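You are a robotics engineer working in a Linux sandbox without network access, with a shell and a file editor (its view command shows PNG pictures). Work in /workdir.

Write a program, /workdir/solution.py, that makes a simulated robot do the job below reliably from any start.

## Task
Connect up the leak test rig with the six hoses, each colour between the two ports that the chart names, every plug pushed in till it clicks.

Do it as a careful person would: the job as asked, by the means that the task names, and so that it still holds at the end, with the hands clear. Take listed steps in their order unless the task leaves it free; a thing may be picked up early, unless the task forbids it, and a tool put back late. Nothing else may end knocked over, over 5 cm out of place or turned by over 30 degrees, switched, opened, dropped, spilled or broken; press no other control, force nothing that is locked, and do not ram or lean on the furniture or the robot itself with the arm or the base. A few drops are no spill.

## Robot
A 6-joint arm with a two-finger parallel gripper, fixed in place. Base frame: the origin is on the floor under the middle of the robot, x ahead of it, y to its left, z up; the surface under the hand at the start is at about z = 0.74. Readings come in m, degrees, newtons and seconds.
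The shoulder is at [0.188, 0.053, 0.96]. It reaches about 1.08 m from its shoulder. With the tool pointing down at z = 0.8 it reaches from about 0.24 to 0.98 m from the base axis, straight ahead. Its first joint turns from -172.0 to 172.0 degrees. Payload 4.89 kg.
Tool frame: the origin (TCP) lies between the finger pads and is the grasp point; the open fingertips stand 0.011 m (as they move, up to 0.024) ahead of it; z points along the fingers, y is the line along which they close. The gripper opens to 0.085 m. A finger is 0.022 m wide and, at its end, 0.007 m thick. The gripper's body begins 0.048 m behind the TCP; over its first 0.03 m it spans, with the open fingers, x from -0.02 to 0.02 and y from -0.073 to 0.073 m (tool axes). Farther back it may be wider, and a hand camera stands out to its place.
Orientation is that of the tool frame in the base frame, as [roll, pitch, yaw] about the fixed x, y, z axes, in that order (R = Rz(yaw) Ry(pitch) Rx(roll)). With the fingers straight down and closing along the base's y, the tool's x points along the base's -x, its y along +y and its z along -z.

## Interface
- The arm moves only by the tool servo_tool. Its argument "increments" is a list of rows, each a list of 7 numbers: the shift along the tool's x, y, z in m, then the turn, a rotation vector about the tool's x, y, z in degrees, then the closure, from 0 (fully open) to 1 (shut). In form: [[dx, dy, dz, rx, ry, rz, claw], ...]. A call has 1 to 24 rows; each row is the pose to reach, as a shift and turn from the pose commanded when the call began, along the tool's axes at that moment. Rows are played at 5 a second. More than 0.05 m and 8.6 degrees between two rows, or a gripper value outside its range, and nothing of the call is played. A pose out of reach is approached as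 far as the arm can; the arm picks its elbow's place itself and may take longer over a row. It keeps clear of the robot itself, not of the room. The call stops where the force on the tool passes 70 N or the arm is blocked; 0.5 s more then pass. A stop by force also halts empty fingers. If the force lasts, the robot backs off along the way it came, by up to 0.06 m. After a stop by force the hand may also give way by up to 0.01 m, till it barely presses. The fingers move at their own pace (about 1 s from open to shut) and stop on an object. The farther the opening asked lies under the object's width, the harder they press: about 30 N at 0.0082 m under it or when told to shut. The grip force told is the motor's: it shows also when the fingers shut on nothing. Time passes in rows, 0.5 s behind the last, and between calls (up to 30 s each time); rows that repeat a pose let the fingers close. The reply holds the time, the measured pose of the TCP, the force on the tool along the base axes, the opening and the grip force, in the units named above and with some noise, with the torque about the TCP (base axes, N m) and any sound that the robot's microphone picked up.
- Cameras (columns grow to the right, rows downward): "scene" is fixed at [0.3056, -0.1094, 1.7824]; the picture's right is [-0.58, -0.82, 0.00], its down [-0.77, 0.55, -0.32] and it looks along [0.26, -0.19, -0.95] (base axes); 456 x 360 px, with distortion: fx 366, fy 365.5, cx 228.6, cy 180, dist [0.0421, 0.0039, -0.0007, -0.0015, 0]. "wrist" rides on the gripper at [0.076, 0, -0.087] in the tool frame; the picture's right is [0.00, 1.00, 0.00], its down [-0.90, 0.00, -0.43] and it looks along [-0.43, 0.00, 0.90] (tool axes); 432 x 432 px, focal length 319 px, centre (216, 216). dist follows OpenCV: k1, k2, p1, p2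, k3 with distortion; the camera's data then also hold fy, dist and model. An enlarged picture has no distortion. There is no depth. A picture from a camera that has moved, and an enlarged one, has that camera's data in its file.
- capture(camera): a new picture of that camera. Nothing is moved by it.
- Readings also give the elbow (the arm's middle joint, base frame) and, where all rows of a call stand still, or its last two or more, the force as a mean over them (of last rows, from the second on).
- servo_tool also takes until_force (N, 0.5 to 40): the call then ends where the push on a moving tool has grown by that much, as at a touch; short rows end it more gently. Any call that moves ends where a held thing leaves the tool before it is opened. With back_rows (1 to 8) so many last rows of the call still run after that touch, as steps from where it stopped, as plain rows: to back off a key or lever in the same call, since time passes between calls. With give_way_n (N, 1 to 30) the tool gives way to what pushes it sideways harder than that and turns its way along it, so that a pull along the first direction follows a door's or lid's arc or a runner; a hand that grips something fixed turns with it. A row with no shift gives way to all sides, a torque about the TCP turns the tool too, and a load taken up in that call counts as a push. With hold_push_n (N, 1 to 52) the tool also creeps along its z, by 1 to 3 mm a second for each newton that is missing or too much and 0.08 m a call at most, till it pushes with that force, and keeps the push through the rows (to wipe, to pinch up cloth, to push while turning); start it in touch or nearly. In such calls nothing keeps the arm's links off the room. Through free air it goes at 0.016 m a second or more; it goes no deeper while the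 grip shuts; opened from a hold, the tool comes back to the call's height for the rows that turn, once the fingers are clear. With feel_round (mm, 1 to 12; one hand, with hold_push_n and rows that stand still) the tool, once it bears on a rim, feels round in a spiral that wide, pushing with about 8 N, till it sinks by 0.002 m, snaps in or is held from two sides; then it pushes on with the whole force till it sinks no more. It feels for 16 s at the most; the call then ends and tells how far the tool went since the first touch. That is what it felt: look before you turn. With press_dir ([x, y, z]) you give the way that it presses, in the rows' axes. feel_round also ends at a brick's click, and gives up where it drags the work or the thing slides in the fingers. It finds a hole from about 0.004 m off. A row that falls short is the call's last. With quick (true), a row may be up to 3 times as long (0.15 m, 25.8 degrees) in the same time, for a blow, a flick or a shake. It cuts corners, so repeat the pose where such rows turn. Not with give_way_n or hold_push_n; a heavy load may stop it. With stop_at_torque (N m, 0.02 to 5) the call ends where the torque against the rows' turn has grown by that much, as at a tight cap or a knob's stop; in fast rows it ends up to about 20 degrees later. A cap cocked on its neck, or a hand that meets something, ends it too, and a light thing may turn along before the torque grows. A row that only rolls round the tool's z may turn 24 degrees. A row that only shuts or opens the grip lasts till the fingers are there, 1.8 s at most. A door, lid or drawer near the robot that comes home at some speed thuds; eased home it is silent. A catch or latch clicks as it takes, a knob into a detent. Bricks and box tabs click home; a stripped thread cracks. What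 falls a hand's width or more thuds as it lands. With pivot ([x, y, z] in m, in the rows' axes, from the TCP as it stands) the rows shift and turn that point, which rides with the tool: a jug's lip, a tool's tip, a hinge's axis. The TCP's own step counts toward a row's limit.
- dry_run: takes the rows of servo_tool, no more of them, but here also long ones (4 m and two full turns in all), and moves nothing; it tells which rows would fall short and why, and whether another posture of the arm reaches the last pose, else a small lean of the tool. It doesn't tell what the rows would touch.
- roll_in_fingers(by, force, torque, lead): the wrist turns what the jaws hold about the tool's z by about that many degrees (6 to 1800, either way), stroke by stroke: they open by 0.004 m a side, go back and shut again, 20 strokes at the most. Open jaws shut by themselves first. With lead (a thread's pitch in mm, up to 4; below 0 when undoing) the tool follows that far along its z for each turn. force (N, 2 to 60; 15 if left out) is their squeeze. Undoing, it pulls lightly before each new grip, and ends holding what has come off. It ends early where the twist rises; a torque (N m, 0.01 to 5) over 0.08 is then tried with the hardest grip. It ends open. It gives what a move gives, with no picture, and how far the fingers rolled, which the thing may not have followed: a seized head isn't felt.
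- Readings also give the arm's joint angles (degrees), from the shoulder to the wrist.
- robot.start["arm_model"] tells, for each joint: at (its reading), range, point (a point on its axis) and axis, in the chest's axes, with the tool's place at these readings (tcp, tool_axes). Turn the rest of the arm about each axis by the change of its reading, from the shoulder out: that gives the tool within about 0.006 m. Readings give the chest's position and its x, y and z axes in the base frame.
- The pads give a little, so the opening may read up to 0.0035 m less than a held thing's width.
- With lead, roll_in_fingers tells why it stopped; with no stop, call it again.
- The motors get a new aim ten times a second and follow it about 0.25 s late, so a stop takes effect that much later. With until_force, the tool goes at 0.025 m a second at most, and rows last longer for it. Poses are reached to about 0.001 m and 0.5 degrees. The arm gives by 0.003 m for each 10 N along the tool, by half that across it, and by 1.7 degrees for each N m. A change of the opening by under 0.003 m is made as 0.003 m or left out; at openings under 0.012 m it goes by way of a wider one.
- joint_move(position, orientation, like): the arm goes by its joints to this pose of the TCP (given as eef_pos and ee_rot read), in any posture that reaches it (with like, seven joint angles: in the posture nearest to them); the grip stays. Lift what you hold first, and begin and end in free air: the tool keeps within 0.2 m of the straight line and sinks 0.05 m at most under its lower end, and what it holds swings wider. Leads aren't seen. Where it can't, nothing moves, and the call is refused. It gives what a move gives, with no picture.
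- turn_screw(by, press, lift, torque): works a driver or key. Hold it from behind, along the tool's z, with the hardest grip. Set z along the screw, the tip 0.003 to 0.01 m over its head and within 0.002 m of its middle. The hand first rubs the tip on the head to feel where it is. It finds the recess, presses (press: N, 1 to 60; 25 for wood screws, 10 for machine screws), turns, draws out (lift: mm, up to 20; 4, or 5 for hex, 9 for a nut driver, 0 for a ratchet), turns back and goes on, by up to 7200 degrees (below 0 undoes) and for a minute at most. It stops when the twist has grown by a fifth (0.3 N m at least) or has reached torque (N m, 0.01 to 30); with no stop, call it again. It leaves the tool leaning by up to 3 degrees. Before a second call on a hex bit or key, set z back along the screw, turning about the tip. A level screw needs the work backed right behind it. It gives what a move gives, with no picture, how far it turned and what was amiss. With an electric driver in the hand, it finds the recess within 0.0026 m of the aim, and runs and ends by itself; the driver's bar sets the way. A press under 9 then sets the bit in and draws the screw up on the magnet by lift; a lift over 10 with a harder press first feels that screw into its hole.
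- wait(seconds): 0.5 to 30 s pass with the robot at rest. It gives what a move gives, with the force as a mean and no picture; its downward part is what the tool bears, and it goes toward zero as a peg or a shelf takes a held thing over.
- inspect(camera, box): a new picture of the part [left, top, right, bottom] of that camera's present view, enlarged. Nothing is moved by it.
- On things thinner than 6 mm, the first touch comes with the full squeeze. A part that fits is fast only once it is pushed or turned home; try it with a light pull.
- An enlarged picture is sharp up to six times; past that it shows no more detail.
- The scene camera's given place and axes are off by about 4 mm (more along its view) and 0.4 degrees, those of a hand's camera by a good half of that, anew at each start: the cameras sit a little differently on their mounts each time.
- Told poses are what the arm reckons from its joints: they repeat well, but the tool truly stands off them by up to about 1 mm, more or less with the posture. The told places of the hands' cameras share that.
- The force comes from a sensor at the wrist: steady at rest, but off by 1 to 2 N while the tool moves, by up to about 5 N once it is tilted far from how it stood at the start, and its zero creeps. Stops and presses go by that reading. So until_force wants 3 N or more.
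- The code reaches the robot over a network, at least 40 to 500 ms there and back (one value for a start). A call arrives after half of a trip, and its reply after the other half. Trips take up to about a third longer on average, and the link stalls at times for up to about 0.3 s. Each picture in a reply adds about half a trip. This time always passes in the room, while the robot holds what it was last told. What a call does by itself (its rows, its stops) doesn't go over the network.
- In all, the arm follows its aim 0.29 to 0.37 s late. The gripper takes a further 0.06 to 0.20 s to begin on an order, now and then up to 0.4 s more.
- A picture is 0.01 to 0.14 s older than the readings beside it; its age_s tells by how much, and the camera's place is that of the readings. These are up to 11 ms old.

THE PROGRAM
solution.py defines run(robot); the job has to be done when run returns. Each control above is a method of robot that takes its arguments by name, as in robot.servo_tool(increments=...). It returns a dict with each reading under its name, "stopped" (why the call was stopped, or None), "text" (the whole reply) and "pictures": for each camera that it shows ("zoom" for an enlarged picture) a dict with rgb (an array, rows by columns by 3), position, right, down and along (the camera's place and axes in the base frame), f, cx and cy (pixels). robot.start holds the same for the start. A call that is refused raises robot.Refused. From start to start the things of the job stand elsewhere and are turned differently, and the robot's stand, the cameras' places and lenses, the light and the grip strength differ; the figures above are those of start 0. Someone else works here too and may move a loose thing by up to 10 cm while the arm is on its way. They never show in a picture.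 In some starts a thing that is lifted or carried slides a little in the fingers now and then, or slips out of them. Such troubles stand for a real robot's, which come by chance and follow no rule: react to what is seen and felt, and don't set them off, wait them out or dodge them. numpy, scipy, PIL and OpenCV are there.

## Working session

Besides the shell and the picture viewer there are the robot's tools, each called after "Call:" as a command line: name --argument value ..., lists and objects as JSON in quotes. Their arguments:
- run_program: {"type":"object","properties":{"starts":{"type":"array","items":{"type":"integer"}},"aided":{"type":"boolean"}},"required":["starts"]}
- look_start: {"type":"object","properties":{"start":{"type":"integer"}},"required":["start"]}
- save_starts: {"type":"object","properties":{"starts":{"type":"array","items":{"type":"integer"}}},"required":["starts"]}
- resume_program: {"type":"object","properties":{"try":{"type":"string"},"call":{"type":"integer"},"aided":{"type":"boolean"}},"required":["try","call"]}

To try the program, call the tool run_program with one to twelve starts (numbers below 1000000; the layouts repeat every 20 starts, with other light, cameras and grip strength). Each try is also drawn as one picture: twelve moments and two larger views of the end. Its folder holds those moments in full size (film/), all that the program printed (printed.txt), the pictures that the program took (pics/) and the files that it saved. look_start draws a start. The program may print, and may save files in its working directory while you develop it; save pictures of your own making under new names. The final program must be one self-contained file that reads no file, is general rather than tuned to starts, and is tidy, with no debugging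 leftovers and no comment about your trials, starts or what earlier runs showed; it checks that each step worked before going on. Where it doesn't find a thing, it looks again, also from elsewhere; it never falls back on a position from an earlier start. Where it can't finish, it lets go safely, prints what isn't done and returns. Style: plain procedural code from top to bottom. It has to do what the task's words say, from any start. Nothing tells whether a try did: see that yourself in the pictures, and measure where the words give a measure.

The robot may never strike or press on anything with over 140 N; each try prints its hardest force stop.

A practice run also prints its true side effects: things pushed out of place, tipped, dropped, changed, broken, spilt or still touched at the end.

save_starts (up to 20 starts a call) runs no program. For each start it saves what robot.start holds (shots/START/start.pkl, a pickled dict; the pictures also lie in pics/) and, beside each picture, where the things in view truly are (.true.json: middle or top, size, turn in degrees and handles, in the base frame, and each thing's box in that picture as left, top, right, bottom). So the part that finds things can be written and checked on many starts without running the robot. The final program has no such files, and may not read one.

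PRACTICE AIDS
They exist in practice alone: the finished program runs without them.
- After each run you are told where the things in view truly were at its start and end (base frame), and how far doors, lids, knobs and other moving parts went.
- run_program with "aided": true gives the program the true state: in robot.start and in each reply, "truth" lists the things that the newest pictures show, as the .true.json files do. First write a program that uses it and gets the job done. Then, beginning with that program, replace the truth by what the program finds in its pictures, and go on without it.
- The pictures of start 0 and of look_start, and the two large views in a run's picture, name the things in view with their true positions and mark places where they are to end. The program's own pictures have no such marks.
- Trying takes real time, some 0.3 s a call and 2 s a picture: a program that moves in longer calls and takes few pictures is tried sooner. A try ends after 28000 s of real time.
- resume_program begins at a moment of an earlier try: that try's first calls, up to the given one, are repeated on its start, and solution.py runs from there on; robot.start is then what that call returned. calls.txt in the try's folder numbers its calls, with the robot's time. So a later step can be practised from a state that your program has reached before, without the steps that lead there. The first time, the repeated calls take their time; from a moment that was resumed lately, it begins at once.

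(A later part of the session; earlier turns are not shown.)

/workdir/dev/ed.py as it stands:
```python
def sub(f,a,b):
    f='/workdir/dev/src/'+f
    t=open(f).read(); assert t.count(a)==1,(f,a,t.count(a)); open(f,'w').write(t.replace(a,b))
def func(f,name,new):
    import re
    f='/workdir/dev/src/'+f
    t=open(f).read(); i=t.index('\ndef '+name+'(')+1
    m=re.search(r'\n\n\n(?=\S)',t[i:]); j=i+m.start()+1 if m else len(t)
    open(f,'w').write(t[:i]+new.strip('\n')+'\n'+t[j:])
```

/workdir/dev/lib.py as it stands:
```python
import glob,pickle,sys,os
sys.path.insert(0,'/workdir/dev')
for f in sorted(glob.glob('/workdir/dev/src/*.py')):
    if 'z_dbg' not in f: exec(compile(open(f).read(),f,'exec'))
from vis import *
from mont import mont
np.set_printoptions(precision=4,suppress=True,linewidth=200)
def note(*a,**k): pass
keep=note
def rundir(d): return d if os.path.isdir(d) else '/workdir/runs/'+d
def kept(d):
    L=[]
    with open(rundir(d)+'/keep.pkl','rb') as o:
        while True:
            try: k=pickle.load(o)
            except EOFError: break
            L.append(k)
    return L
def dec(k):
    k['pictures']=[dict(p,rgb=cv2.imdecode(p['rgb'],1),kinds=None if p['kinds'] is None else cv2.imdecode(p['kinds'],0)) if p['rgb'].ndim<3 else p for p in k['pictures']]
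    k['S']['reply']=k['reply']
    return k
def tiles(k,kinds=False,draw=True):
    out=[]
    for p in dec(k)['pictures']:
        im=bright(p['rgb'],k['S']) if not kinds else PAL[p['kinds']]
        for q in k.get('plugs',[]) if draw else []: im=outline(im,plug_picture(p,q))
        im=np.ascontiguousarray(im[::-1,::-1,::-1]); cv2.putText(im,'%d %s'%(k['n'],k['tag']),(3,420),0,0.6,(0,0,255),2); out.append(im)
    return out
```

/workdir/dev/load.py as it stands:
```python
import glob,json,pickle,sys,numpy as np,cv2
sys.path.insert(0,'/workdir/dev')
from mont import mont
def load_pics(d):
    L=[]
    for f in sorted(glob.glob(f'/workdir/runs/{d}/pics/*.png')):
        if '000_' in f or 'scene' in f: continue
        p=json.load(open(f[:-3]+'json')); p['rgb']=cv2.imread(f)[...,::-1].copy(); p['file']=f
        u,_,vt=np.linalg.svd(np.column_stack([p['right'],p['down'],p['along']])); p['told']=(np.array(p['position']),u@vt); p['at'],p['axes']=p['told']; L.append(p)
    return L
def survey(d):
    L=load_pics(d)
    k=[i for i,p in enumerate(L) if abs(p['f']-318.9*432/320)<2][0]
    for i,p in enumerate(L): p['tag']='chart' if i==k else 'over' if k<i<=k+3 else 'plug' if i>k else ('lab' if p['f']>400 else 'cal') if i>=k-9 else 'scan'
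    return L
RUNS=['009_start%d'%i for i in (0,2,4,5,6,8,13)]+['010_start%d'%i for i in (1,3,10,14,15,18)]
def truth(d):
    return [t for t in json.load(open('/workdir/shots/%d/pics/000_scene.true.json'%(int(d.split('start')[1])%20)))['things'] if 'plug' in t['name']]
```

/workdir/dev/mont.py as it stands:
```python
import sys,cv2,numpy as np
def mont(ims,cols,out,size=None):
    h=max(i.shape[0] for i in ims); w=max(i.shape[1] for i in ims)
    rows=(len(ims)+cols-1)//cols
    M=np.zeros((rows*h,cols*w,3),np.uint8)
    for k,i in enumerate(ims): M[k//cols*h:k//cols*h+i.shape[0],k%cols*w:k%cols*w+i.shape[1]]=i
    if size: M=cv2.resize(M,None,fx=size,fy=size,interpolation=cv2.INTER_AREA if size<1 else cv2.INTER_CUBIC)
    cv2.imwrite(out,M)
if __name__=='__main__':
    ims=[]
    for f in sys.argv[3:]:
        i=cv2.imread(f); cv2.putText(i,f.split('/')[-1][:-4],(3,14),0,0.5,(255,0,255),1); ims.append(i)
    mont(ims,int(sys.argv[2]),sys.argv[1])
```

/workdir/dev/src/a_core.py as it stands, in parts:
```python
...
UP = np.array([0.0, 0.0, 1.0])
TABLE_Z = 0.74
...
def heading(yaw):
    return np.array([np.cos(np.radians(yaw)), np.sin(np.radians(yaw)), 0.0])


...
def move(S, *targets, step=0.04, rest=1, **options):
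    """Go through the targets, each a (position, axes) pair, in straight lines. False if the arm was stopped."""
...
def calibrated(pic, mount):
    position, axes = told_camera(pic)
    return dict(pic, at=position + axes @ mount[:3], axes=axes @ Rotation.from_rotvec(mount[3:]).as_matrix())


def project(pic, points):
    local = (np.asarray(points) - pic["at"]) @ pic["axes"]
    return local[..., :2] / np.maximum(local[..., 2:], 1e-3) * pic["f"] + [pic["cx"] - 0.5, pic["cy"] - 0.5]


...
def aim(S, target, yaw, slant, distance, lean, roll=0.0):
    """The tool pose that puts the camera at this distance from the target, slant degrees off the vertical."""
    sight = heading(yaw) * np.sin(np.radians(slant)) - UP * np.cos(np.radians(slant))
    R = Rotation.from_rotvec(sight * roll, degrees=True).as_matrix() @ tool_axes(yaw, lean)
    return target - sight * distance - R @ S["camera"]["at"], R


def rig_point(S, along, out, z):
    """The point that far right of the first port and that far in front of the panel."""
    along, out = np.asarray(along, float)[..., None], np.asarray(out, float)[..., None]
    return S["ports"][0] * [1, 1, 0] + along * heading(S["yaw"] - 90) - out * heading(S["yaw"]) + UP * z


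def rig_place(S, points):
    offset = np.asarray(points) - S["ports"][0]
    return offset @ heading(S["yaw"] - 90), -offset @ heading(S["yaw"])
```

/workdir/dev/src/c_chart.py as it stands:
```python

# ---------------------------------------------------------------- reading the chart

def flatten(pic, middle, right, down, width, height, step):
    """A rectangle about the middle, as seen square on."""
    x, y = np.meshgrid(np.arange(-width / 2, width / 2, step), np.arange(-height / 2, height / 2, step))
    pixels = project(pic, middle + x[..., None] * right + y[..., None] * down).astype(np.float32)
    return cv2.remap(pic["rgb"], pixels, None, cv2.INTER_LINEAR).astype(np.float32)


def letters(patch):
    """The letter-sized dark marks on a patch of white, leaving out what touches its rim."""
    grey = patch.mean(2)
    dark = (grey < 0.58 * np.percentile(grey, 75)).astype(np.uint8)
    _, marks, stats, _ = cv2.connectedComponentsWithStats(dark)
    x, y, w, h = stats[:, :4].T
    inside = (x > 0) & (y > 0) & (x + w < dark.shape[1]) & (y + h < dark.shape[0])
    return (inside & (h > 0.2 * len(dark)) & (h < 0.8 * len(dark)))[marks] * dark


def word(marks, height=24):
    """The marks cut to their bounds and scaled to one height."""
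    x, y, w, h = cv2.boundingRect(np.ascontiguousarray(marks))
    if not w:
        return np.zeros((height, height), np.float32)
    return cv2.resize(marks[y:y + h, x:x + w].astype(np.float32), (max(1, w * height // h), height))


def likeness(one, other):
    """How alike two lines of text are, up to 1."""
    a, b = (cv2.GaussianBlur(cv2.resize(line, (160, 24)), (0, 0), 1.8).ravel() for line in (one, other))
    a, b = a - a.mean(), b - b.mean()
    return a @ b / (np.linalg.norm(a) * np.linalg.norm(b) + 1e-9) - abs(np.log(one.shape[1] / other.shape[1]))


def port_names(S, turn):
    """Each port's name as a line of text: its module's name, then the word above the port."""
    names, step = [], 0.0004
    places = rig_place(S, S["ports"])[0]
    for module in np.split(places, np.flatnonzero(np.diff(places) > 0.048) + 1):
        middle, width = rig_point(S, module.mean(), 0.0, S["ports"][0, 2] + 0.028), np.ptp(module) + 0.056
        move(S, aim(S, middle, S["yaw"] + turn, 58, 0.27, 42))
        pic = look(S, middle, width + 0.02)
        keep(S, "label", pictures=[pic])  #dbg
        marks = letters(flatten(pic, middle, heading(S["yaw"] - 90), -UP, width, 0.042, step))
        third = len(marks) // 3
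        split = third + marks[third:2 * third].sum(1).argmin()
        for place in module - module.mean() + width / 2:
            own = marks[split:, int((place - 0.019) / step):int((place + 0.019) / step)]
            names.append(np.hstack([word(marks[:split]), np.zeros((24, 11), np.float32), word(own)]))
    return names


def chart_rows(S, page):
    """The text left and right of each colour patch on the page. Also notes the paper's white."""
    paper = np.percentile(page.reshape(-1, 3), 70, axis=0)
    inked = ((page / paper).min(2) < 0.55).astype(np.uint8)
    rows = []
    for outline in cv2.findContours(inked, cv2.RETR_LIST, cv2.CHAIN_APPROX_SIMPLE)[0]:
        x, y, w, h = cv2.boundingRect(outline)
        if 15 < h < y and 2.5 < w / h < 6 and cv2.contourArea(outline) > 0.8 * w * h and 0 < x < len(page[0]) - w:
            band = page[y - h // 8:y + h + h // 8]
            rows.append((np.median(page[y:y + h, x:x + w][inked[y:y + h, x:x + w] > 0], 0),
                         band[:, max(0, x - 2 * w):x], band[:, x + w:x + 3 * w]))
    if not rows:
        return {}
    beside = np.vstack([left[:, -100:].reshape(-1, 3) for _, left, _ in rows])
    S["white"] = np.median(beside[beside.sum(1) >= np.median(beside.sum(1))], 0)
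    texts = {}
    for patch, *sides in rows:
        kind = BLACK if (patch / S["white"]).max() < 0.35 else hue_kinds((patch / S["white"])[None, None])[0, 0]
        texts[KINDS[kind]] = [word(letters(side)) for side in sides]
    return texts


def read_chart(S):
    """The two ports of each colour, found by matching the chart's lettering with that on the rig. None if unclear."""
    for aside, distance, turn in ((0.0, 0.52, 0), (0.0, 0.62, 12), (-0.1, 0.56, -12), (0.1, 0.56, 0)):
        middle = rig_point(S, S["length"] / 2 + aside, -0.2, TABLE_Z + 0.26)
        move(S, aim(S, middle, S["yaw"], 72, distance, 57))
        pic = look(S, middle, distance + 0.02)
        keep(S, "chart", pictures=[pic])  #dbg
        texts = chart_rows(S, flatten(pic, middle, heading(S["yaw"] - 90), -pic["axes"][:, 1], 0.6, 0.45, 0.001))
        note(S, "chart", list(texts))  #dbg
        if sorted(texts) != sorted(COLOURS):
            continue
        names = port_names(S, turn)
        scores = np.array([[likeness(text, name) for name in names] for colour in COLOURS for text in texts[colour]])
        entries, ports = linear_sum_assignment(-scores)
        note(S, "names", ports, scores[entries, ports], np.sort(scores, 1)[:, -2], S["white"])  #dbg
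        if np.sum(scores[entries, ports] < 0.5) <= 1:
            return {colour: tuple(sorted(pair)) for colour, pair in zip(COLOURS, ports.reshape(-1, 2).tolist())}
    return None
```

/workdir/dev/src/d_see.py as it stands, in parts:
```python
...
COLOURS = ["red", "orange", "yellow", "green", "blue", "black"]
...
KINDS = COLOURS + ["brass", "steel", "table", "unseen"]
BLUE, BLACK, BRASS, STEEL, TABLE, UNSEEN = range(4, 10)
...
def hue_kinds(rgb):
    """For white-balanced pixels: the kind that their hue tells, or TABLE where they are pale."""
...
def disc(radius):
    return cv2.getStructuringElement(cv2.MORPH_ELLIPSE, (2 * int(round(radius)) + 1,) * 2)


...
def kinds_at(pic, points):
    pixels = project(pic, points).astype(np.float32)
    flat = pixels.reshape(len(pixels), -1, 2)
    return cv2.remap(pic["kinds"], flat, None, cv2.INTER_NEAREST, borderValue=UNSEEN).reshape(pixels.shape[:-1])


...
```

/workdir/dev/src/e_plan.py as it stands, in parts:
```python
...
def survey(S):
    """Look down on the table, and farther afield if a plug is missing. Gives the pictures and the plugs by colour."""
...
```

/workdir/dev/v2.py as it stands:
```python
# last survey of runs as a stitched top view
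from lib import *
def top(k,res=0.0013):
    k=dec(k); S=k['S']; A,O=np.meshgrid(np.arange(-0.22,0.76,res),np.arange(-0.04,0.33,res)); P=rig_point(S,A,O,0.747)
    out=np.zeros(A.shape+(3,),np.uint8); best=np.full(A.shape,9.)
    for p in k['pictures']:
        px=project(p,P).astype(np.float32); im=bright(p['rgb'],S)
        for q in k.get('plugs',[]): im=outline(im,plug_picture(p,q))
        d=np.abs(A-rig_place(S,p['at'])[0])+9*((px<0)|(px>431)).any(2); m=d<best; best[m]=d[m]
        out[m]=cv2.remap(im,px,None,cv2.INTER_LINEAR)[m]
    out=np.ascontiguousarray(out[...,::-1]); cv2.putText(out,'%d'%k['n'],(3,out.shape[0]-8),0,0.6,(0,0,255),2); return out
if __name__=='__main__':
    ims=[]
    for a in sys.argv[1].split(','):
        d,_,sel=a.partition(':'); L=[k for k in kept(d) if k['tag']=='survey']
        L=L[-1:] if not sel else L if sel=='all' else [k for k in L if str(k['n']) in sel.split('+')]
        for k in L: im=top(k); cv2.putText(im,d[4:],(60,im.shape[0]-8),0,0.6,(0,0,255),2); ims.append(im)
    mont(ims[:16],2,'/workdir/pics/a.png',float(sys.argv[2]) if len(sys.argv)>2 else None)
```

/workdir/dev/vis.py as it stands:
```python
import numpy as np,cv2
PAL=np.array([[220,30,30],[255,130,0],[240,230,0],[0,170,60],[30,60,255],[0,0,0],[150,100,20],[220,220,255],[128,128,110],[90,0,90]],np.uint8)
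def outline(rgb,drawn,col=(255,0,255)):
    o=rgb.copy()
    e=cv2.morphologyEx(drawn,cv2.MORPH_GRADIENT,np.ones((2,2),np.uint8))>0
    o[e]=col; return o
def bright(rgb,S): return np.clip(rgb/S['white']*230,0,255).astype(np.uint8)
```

View /workdir/pics/a.png

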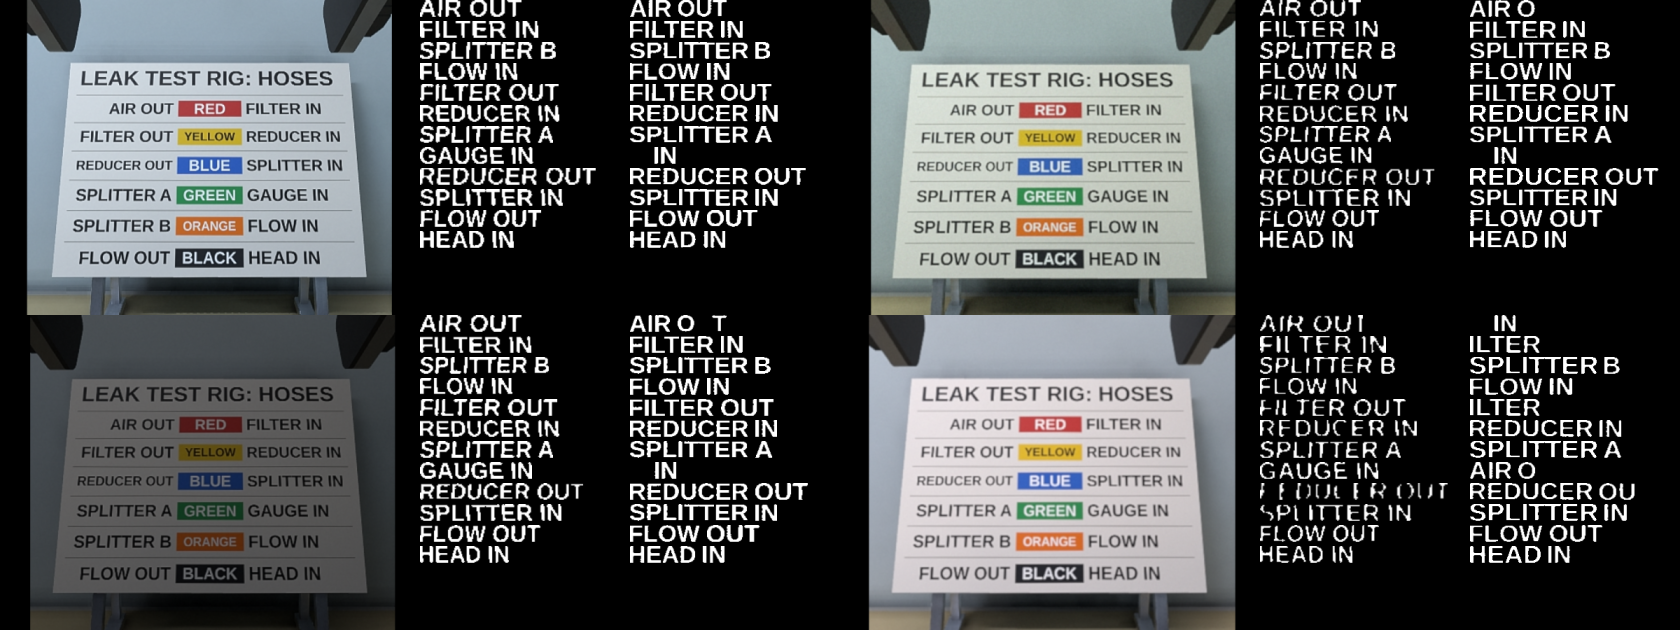

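```bash
cd /workdir/dev; python3 - <<'EOF'
from ed import *
func('c_chart.py','letters','''
def letters(patch):
    """The letter-sized dark marks within the largest stretch of white paper."""
    grey = cv2.GaussianBlur(patch.mean(2), (0, 0), 0.7)
    ink, paper = np.percentile(grey, (2, 75))
    white = (grey > 0.2 * ink + 0.8 * paper).astype(np.uint8)
    sheet = max(cv2.findContours(white, cv2.RETR_EXTERNAL, cv2.CHAIN_APPROX_SIMPLE)[0], key=cv2.contourArea)
    inside = cv2.erode(cv2.fillConvexPoly(np.zeros_like(white), cv2.convexHull(sheet), 1), disc(1))
    dark = inside * (grey < 0.45 * ink + 0.55 * paper)
    _, marks, stats, _ = cv2.connectedComponentsWithStats(dark)
    top, height = stats[:, cv2.CC_STAT_TOP] / len(dark), stats[:, cv2.CC_STAT_HEIGHT] / len(dark)
    return dark * ((height > 0.14) & (height < 0.8) & (top > 0.03) & (top + height < 0.97))[marks]
''')
func('c_chart.py','chart_rows','''
def colour_patches(S, page):
    """The box of each colour's patch on the page. Also notes the paper's white."""
    inked = ((page / np.percentile(page.reshape(-1, 3), 70, axis=0)).min(2) < 0.55).astype(np.uint8)
    boxes = []
    for outline in cv2.findContours(inked, cv2.RETR_LIST, cv2.CHAIN_APPROX_SIMPLE)[0]:
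        x, y, w, h = cv2.boundingRect(outline)
        if h > 15 and 2.5 < w / h < 6 and cv2.contourArea(outline) > 0.8 * w * h and w < x < len(page[0]) - 2 * w:
            boxes.append((x, y, w, h))
    if not boxes:
        return {}
    beside = np.vstack([page[y:y + h, x - w:x].reshape(-1, 3) for x, y, w, h in boxes])
    S["white"] = np.median(beside[beside.sum(1) >= np.median(beside.sum(1))], 0)
    patches = {}
    for x, y, w, h in boxes:
        colour = np.median(page[y:y + h, x:x + w][inked[y:y + h, x:x + w] > 0], 0) / S["white"]
        patches[KINDS[BLACK if colour.max() < 0.35 else hue_kinds(colour[None, None])[0, 0]]] = (x, y, w, h)
    return patches


def chart_entries(S, middle):
    """The lines of text left and right of each colour's patch, in the order of COLOURS. None if one isn't seen."""
    pic = look(S, middle, 0.56)
    keep(S, "chart", pictures=[pic])  #dbg
    right, down = heading(S["yaw"] - 90), -heading(S["yaw"]) * np.sin(CHART_LEAN) - UP * np.cos(CHART_LEAN)
    patches = colour_patches(S, flatten(pic, middle, right, down, 0.6, 0.45, 0.001))
    if sorted(patches) != sorted(COLOURS):
        return None
    entries = []
    for colour in COLOURS:
        x, y, w, h = np.array(patches[colour]) * 0.001
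        for side in (-1, 1):
            centre = middle + right * (x + w / 2 + side * (1.4 * w + 0.002) - 0.3) + down * (y + h / 2 - 0.225)
            pic = look(S, centre, 2.2 * w)
            keep(S, "entry", pictures=[pic])  #dbg
            entries.append(word(letters(flatten(pic, centre, right, down, 1.8 * w, 1.3 * h, 0.0005))))
    return entries
''')
func('c_chart.py','read_chart','''
def read_chart(S):
    """The two ports of each colour, found by matching the chart's lettering with that on the rig. None if unclear."""
    for aside, distance, turn in ((0.0, 0.52, 0), (0.0, 0.6, 12), (-0.1, 0.56, -12), (0.1, 0.56, 0)):
        middle = rig_point(S, S["length"] / 2 + aside, -0.2, TABLE_Z + 0.25)
        move(S, aim(S, middle, S["yaw"], 72, distance, 57))
        entries = chart_entries(S, middle)
        if entries is None:
            continue
        names = port_names(S, turn)
        scores = np.array([[likeness(entry, name) for name in names] for entry in entries])
        rows, ports = linear_sum_assignment(-scores)
        note(S, "names", ports, scores[rows, ports], np.sort(scores, 1)[:, -2], S["white"])  #dbg
        if np.sum(scores[rows, ports] < 0.5) <= 1:
            return {colour: tuple(sorted(pair)) for colour, pair in zip(COLOURS, ports.reshape(-1, 2).tolist())}
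    return None
''')
sub('c_chart.py','''reading the chart

''','''reading the chart

CHART_LEAN = np.radians(17)


''')
EOF
cat > t8.py <<'EOF'
from lib import *
import lib,load
np.set_printoptions(precision=2)
ims=[]
for d in load.RUNS:
    L=load.survey(d); S=pickle.load(open(f'/workdir/runs/{d}/cal.pkl','rb')); S['length']=rig_place(S,S['ports'][-1])[0]
    labs=[calibrated(p,S['mount']) for p in L if p['tag']=='lab']; pic=calibrated([p for p in L if p['tag']=='chart'][0],S['mount'])
    def look(S,t,w): return pic if t[2]>0.84 else min(labs,key=lambda p:np.linalg.norm(project(p,t)-216))
    lib.move=lambda *a,**k:0; lib.aim=lambda *a:0; lib.look=look
    T=chart_entries(S,rig_point(S, S["length"] / 2 , -0.2, TABLE_Z + 0.25))
    names=port_names(S,0)
    scores = np.array([[likeness(text, name) for name in names] for text in T])
    e,p=linear_sum_assignment(-scores); print(d[4:],p,scores[e,p],'%.2f'%(scores[e,p]-np.sort(scores,1)[:,-2]).min())
    o=np.zeros((370,600,3),np.uint8)
    for i in range(12):
        o[i*30:i*30+24,:T[i].shape[1]]=T[i][:,:300,None]*255; n=names[p[i]][:,:300]; o[i*30:i*30+24,300:300+n.shape[1]]=n[...,None]*255
    ims.append(o)
mont(ims[-8:],4,'/workdir/pics/a.png',0.6)
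EOF
python3 t8.py
```

```text
start0 [ 0  3  8 10  4  1  7  5  2  6 11  9] [0.9  0.92 0.9  0.28 0.95 0.9  0.92 0.87 0.94 0.95 0.37 0.93] 0.00
start2 [ 0  3  8 10  4  1  7  5  2  6 11  9] [0.88 0.86 0.64 0.82 0.81 0.65 0.82 0.69 0.65 0.61 0.92 0.91] 0.00
start4 [ 0  3  8 10  4  1  7  5  2  6 11  9] [0.89 0.91 0.83 0.95 0.93 0.88 0.93 0.96 0.93 0.91 0.92 0.93] 0.01
start5 [ 0  3  8 10  4  1  7  5  2  6 11  9] [0.78 0.9  0.77 0.89 0.9  0.82 0.94 0.81 0.73 0.86 0.92 0.92] 0.00
start6 [ 0  3  8 10  4  1  7  5  2  6 11  9] [0.86 0.83 0.91 0.24 0.88 0.93 0.93 0.94 0.88 0.91 0.37 0.91] 0.00
start8 [ 0  3  8 10  4  1  7  5  2  6 11  9] [0.9  0.92 0.89 0.28 0.85 0.84 0.93 0.87 0.93 0.92 0.39 0.84] 0.04
start13 [ 0  3  8 10  4  1  7  5  2  6 11  9] [0.91 0.89 0.85 0.87 0.85 0.93 0.86 0.88 0.84 0.81 0.89 0.89] 0.09
start1 [ 0  3  8 10  4  1  7  5  2  6 11  9] [0.77 0.8  0.82 0.64 0.82 0.83 0.83 0.93 0.88 0.77 0.8  0.84] 0.06
start3 [ 0  3  8 10  4  1  7  5  2  6 11  9] [0.9  0.78 0.72 0.67 0.78 0.89 0.81 0.86 0.8  0.58 0.69 0.89] 0.05
start10 [ 0  3  8 10  4  1  7  5  2  6 11  9] [0.83 0.77 0.77 0.93 0.86 0.89 0.85 0.78 0.85 0.84 0.84 0.94] 0.10
start14 [ 0  3  8 10  4  1  7  5  2  6 11  9] [0.9  0.85 0.65 0.89 0.74 0.81 0.77 0.72 0.79 0.78 0.86 0.79] 0.04
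start15 [ 0  3  8 10  4  1  7  5  2  6 11  9] [0.84 0.93 0.88 0.89 0.88 0.87 0.9  0.84 0.83 0.86 0.87 0.88] 0.03
start18 [ 0  3  8 10  4  1  7  5  2  6 11  9] [0.9  0.14 0.78 0.9  0.09 0.84 0.82 0.89 0.76 0.7  0.92 0.85] -0.09
```

```bash
cd /workdir/dev; sed -i 's/mont(ims\[-8:\],4/mont([ims[i] for i in (0,4,8,12)],4/' t8.py; python3 t8.py >/dev/null; python3 - <<'EOF'
from lib import *
import load
ims=[]
for d,m in (('009_start0',(0.5,0.538)),('010_start18',(0.154,0.192)),('010_start3',(0.308,0.384))):
    L=load.survey(d); S=pickle.load(open(f'/workdir/runs/{d}/cal.pkl','rb'))
    labs=[calibrated(p,S['mount']) for p in L if p['tag']=='lab']
    middle, width = rig_point(S, np.mean(m), 0.0, S["ports"][0, 2] + 0.028), np.ptp(m) + 0.056
    pic=min(labs,key=lambda p:np.linalg.norm(project(p,middle)-216))
    f=flatten(pic, middle, heading(S["yaw"] - 90), -UP, width, 0.042, 0.0004)
    ims.append(np.vstack([np.uint8(f)[...,::-1],np.dstack([letters(f)*255]*3)]))
a=cv2.imread('/workdir/pics/a.png'); mont(ims,3,'/workdir/pics/b.png',1.4); b=cv2.imread('/workdir/pics/b.png'); mont([a,b],1,'/workdir/pics/a.png')
EOF
```

```text
(no output)
```

View /workdir/pics/a.png

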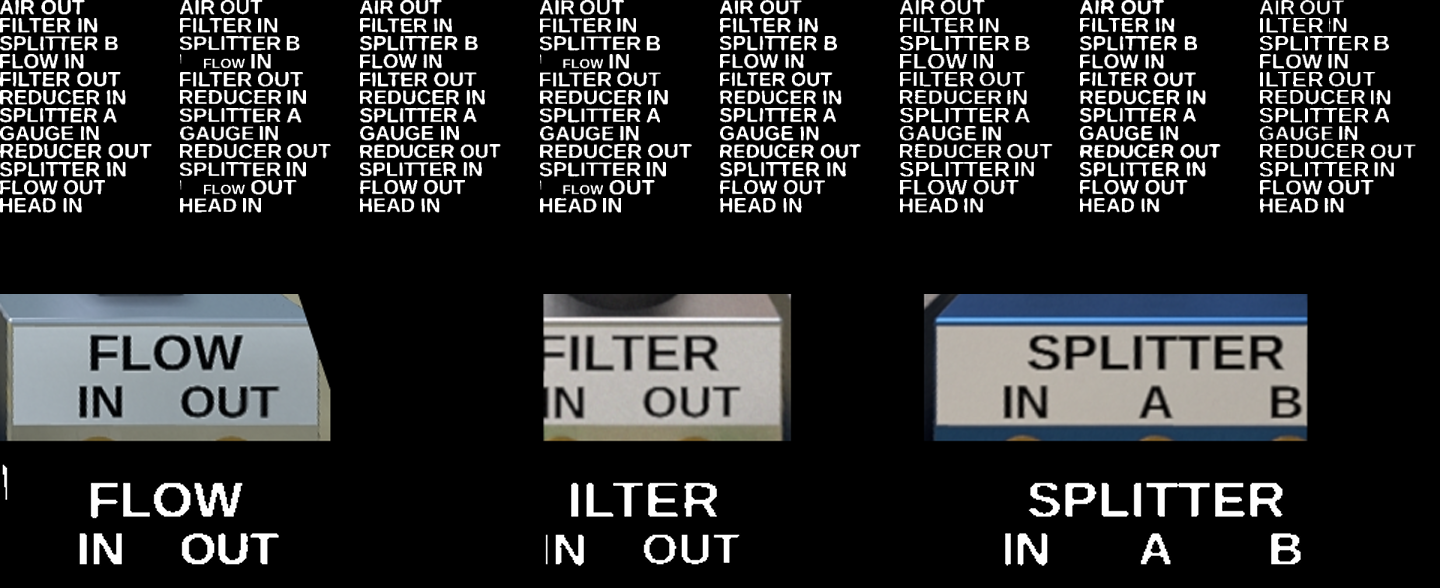

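```bash
cd /workdir/dev; python3 - <<'EOF'
from ed import *
func('c_chart.py','likeness','''
def likeness(one, other):
    """How alike two lines of text are, up to 1: as a whole, and in their last letters."""
    def match(a, b, width):
        a, b = (cv2.GaussianBlur(cv2.resize(line, (width, len(line))), (0, 0), 1.8).ravel() for line in (a, b))
        a, b = a - a.mean(), b - b.mean()
        return a @ b / (np.linalg.norm(a) * np.linalg.norm(b) + 1e-9)

    stretch = abs(np.log(one.shape[1] / other.shape[1]))
    return 0.6 * match(one, other, 160) + 0.4 * match(one[:, -24:], other[:, -24:], 24) - stretch
''')
sub('c_chart.py','+ 0.028), np.ptp(module) + 0.056','+ 0.026), np.ptp(module) + 0.048')
sub('c_chart.py','-UP, width, 0.042, step','-UP, width, 0.032, step')
sub('c_chart.py','look(S, middle, width + 0.02)','look(S, middle, width + 0.025)')
EOF
python3 t8.py
```

```text
start0 [ 0  3  8 10  4  1  7  5  2  6 11  9] [0.95 0.89 0.84 0.9  0.92 0.82 0.86 0.87 0.93 0.9  0.81 0.91] 0.18
start2 [ 0  3  8 10  4  1  7  5  2  6 11  9] [0.89 0.9  0.75 0.79 0.83 0.85 0.92 0.88 0.73 0.84 0.9  0.89] 0.20
start4 [ 0  3  8 10  4  1  7  5  2  6 11  9] [0.94 0.91 0.77 0.9  0.91 0.78 0.89 0.9  0.86 0.82 0.83 0.9 ] 0.23
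start5 [ 0  3  8 10  4  1  7  5  2  6 11  9] [0.94 0.84 0.75 0.88 0.83 0.79 0.93 0.89 0.78 0.85 0.89 0.92] 0.14
start6 [ 0  3  8 10  4  1  7  5  2  6 11  9] [0.89 0.78 0.76 0.9  0.9  0.85 0.86 0.85 0.78 0.79 0.91 0.86] 0.22
start8 [ 0  3  8 10  4  1  7  5  2  6 11  9] [0.89 0.9  0.8  0.83 0.83 0.9  0.88 0.9  0.91 0.91 0.85 0.72] 0.24
start13 [ 0  3  8 10  4  1  7  5  2  6 11  9] [0.9  0.82 0.65 0.72 0.69 0.84 0.83 0.86 0.79 0.89 0.73 0.81] 0.13
start1 [ 0  3  8 10  4  1  7  5  2  6 11  9] [0.88 0.86 0.78 0.83 0.85 0.85 0.89 0.87 0.85 0.76 0.86 0.9 ] 0.26
start3 [ 0  3  8 10  4  1  7  5  2  6 11  9] [0.86 0.91 0.69 0.79 0.79 0.78 0.78 0.95 0.75 0.7  0.76 0.92] 0.14
start10 [ 0  3  8 10  4  1  7  5  2  6 11  9] [0.94 0.8  0.74 0.88 0.84 0.78 0.94 0.97 0.85 0.94 0.92 0.91] 0.14
start14 [ 0  3  8 10  4  1  7  5  2  6 11  9] [0.87 0.78 0.8  0.88 0.74 0.77 0.86 0.85 0.71 0.79 0.74 0.91] 0.25
start15 [ 0  3  8 10  4  1  7  5  2  6 11  9] [0.94 0.93 0.74 0.9  0.87 0.9  0.78 0.88 0.86 0.79 0.87 0.9 ] 0.21
start18 [ 0  3  8 10  4  1  7  5  2  6 11  9] [0.91 0.38 0.62 0.86 0.43 0.81 0.75 0.87 0.74 0.77 0.92 0.85] -0.07
```

```bash
cd /workdir/dev; python3 - <<'EOF'
from lib import *
import load,json
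for d in load.RUNS:
    S=pickle.load(open(f'/workdir/runs/{d}/cal.pkl','rb')); print(d,S['ports'][0].round(3),round(S['yaw'],1),end=' | ')
print()
for i in range(20):
    T=[t for t in json.load(open(f'/workdir/shots/{i}/pics/000_scene.true.json'))['things'] if 'plug' in t['name']]
    P=np.array([t['middle'] if 'middle' in t else t['top'] for t in T])
    print(i,'x %.2f..%.2f y %.2f..%.2f rmax %.2f'%(P[:,0].min(),P[:,0].max(),P[:,1].min(),P[:,1].max(),np.hypot(P[:,0],P[:,1]).max()))
EOF
python3 v2.py 015_start15:2+22+25+30+39+64+71+74+79+80+85 1.0
```

```text
009_start0 [0.721 0.019 0.781] -0.1 | 009_start2 [0.721 0.121 0.78 ] 0.0 | 009_start4 [0.566 0.594 0.781] 45.0 | 009_start5 [0.72  0.168 0.782] 0.0 | 009_start6 [0.821 0.071 0.782] -0.0 | 009_start8 [0.772 0.269 0.779] 0.0 | 009_start13 [0.212 0.948 0.782] 45.0 | 010_start1 [0.356 0.806 0.782] 45.0 | 010_start3 [ 0.804 -0.355  0.781] -45.1 | 010_start10 [0.82  0.169 0.78 ] 0.0 | 010_start14 [0.87  0.021 0.78 ] 0.0 | 010_start15 [0.72  0.02  0.781] 0.1 | 010_start18 [0.819 0.168 0.782] -0.0 | Traceback (most recent call last):
  File "<stdin>", line 8, in <module>
KeyError: 'top'
```

View /workdir/pics/a.png

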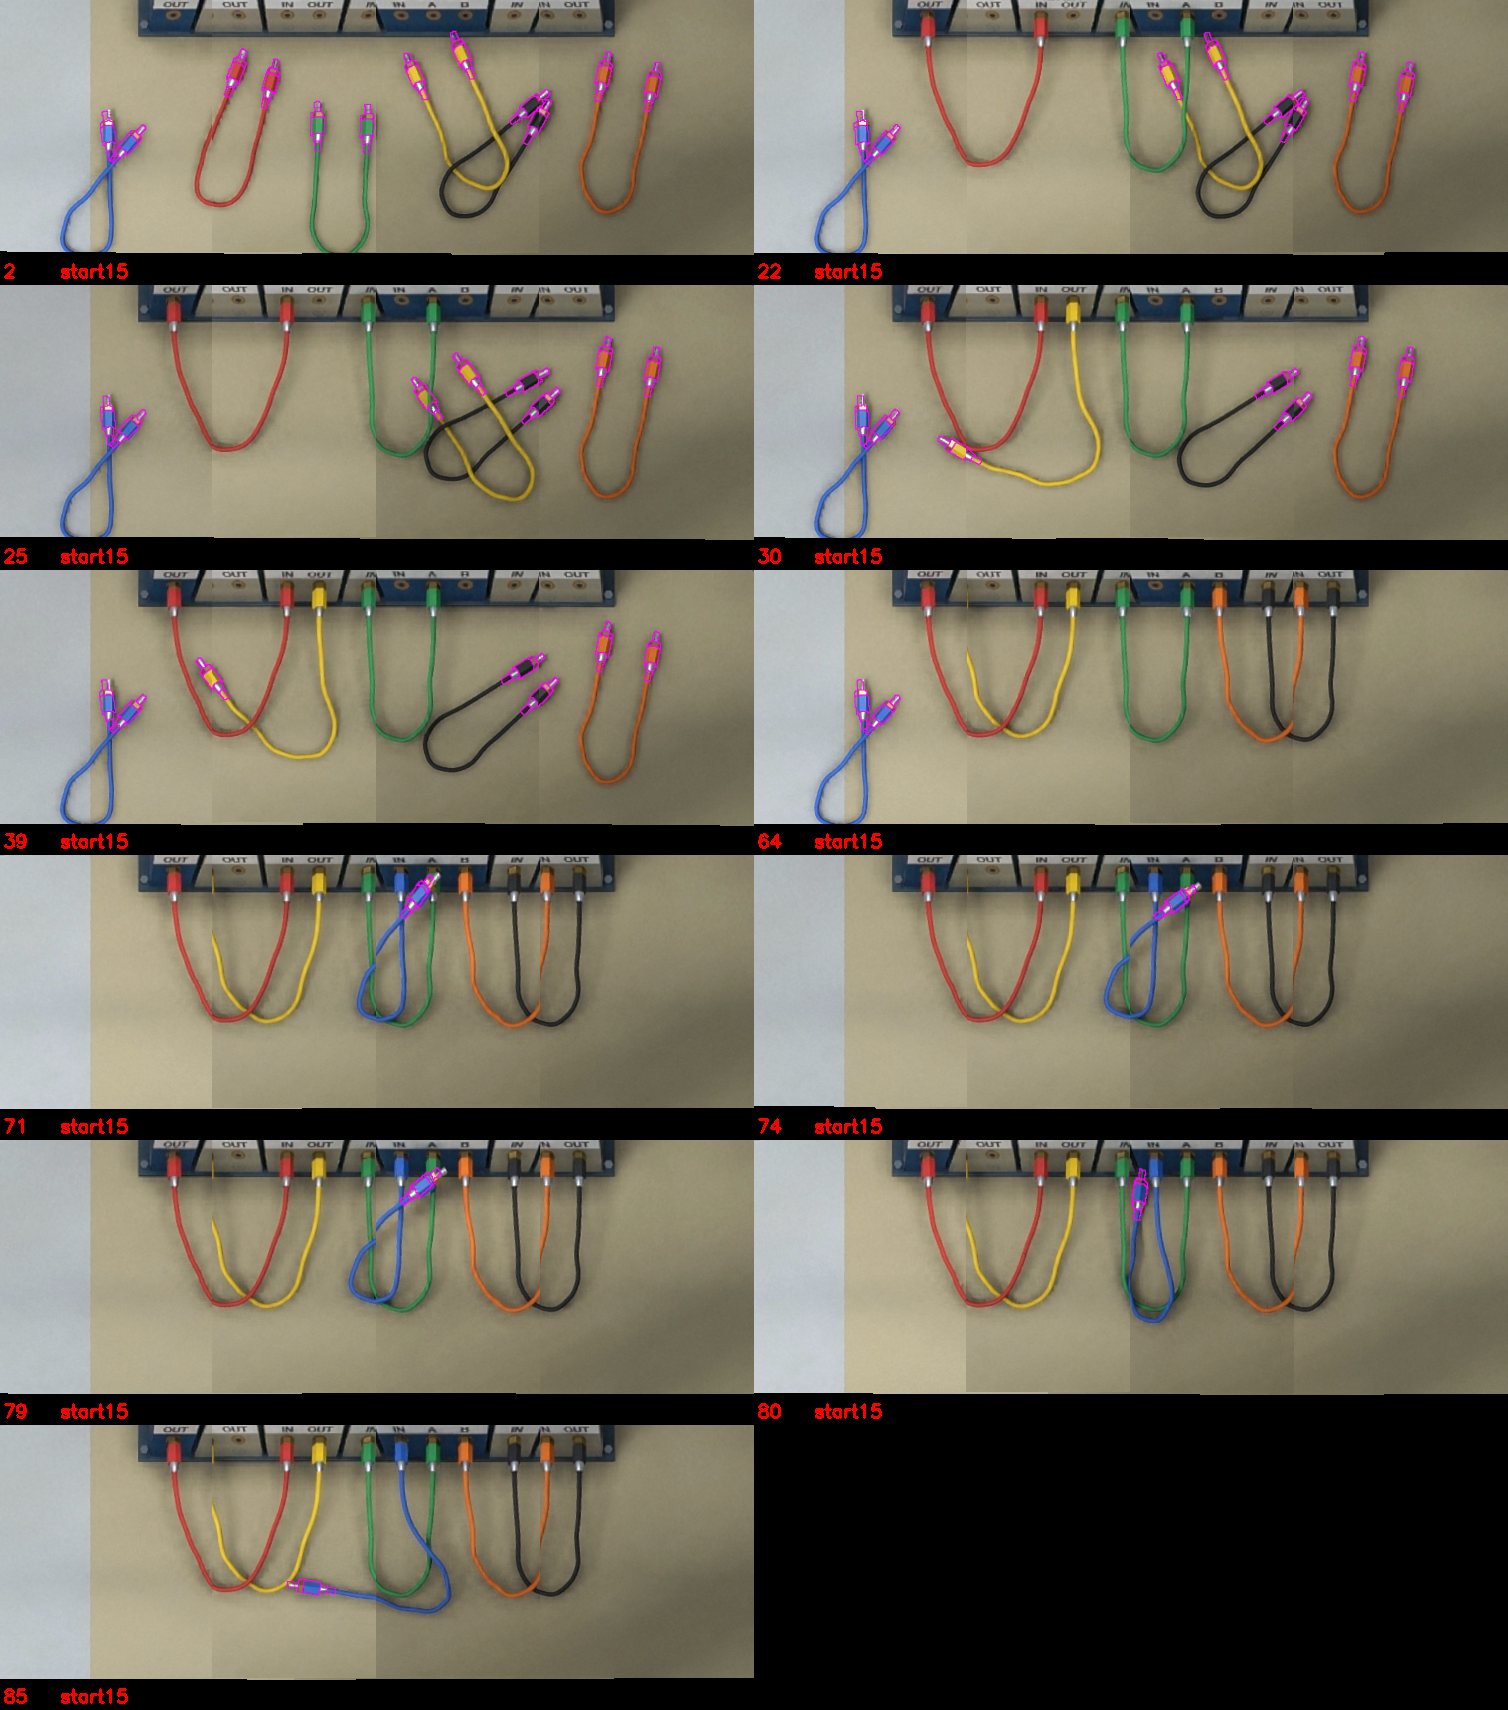

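```bash
cd /workdir/dev; cat > t9.py <<'EOF'
from lib import *
CELL=0.0015
ALONG,OUT=np.meshgrid(np.arange(-0.35,0.9,CELL),np.arange(-0.08,0.5,CELL))
def table_map(S, pictures):
    points = rig_point(S, ALONG, OUT, TABLE_Z + 0.004)
    kinds = np.array([kinds_at(pic, points) for pic in pictures])
    distances = np.array([np.linalg.norm(points - pic["at"], axis=-1) for pic in pictures]) + (kinds == UNSEEN)
    return np.take_along_axis(kinds, distances.argmin(0)[None], 0)[0]
def pieces(kinds,colour):
    own=cv2.morphologyEx((kinds==KINDS.index(colour)).astype(np.uint8),cv2.MORPH_OPEN,np.ones((2,2),np.uint8))
    _,marks,stats,_=cv2.connectedComponentsWithStats(cv2.dilate(own,disc(1)))
    big=(stats[:,4]>120); big[0]=False
    long=big&(np.hypot(stats[:,2],stats[:,3])*CELL>0.04)
    return big[marks]&(own>0),long.sum()
ims=[]
for d,ns in (('015_start8',(2,17,54)),('015_start15',(2,25,74)),('015_start14',(2,22)),('015_start0',(2,32))):
    for k in kept(d):
        if k['tag']=='survey' and k['n'] in ns:
            k=dec(k); m=table_map(k['S'],k['pictures']); o=np.zeros(m.shape+(3,),np.uint8)+128; s=''
            for c in COLOURS:
                cells,n=pieces(m,c); o[cells]=PAL[KINDS.index(c)]; s+='%s%d '%(c[:3],n)
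            o=np.ascontiguousarray(o[:300,:,::-1]); cv2.putText(o,s,(3,290),0,0.6,(0,0,255),2)
            ims+=[np.ascontiguousarray(PAL[m][:300,:,::-1]),o]
mont(ims,2,'/workdir/pics/a.png',0.75)
EOF
python3 t9.py
```

```text
(no output)
```

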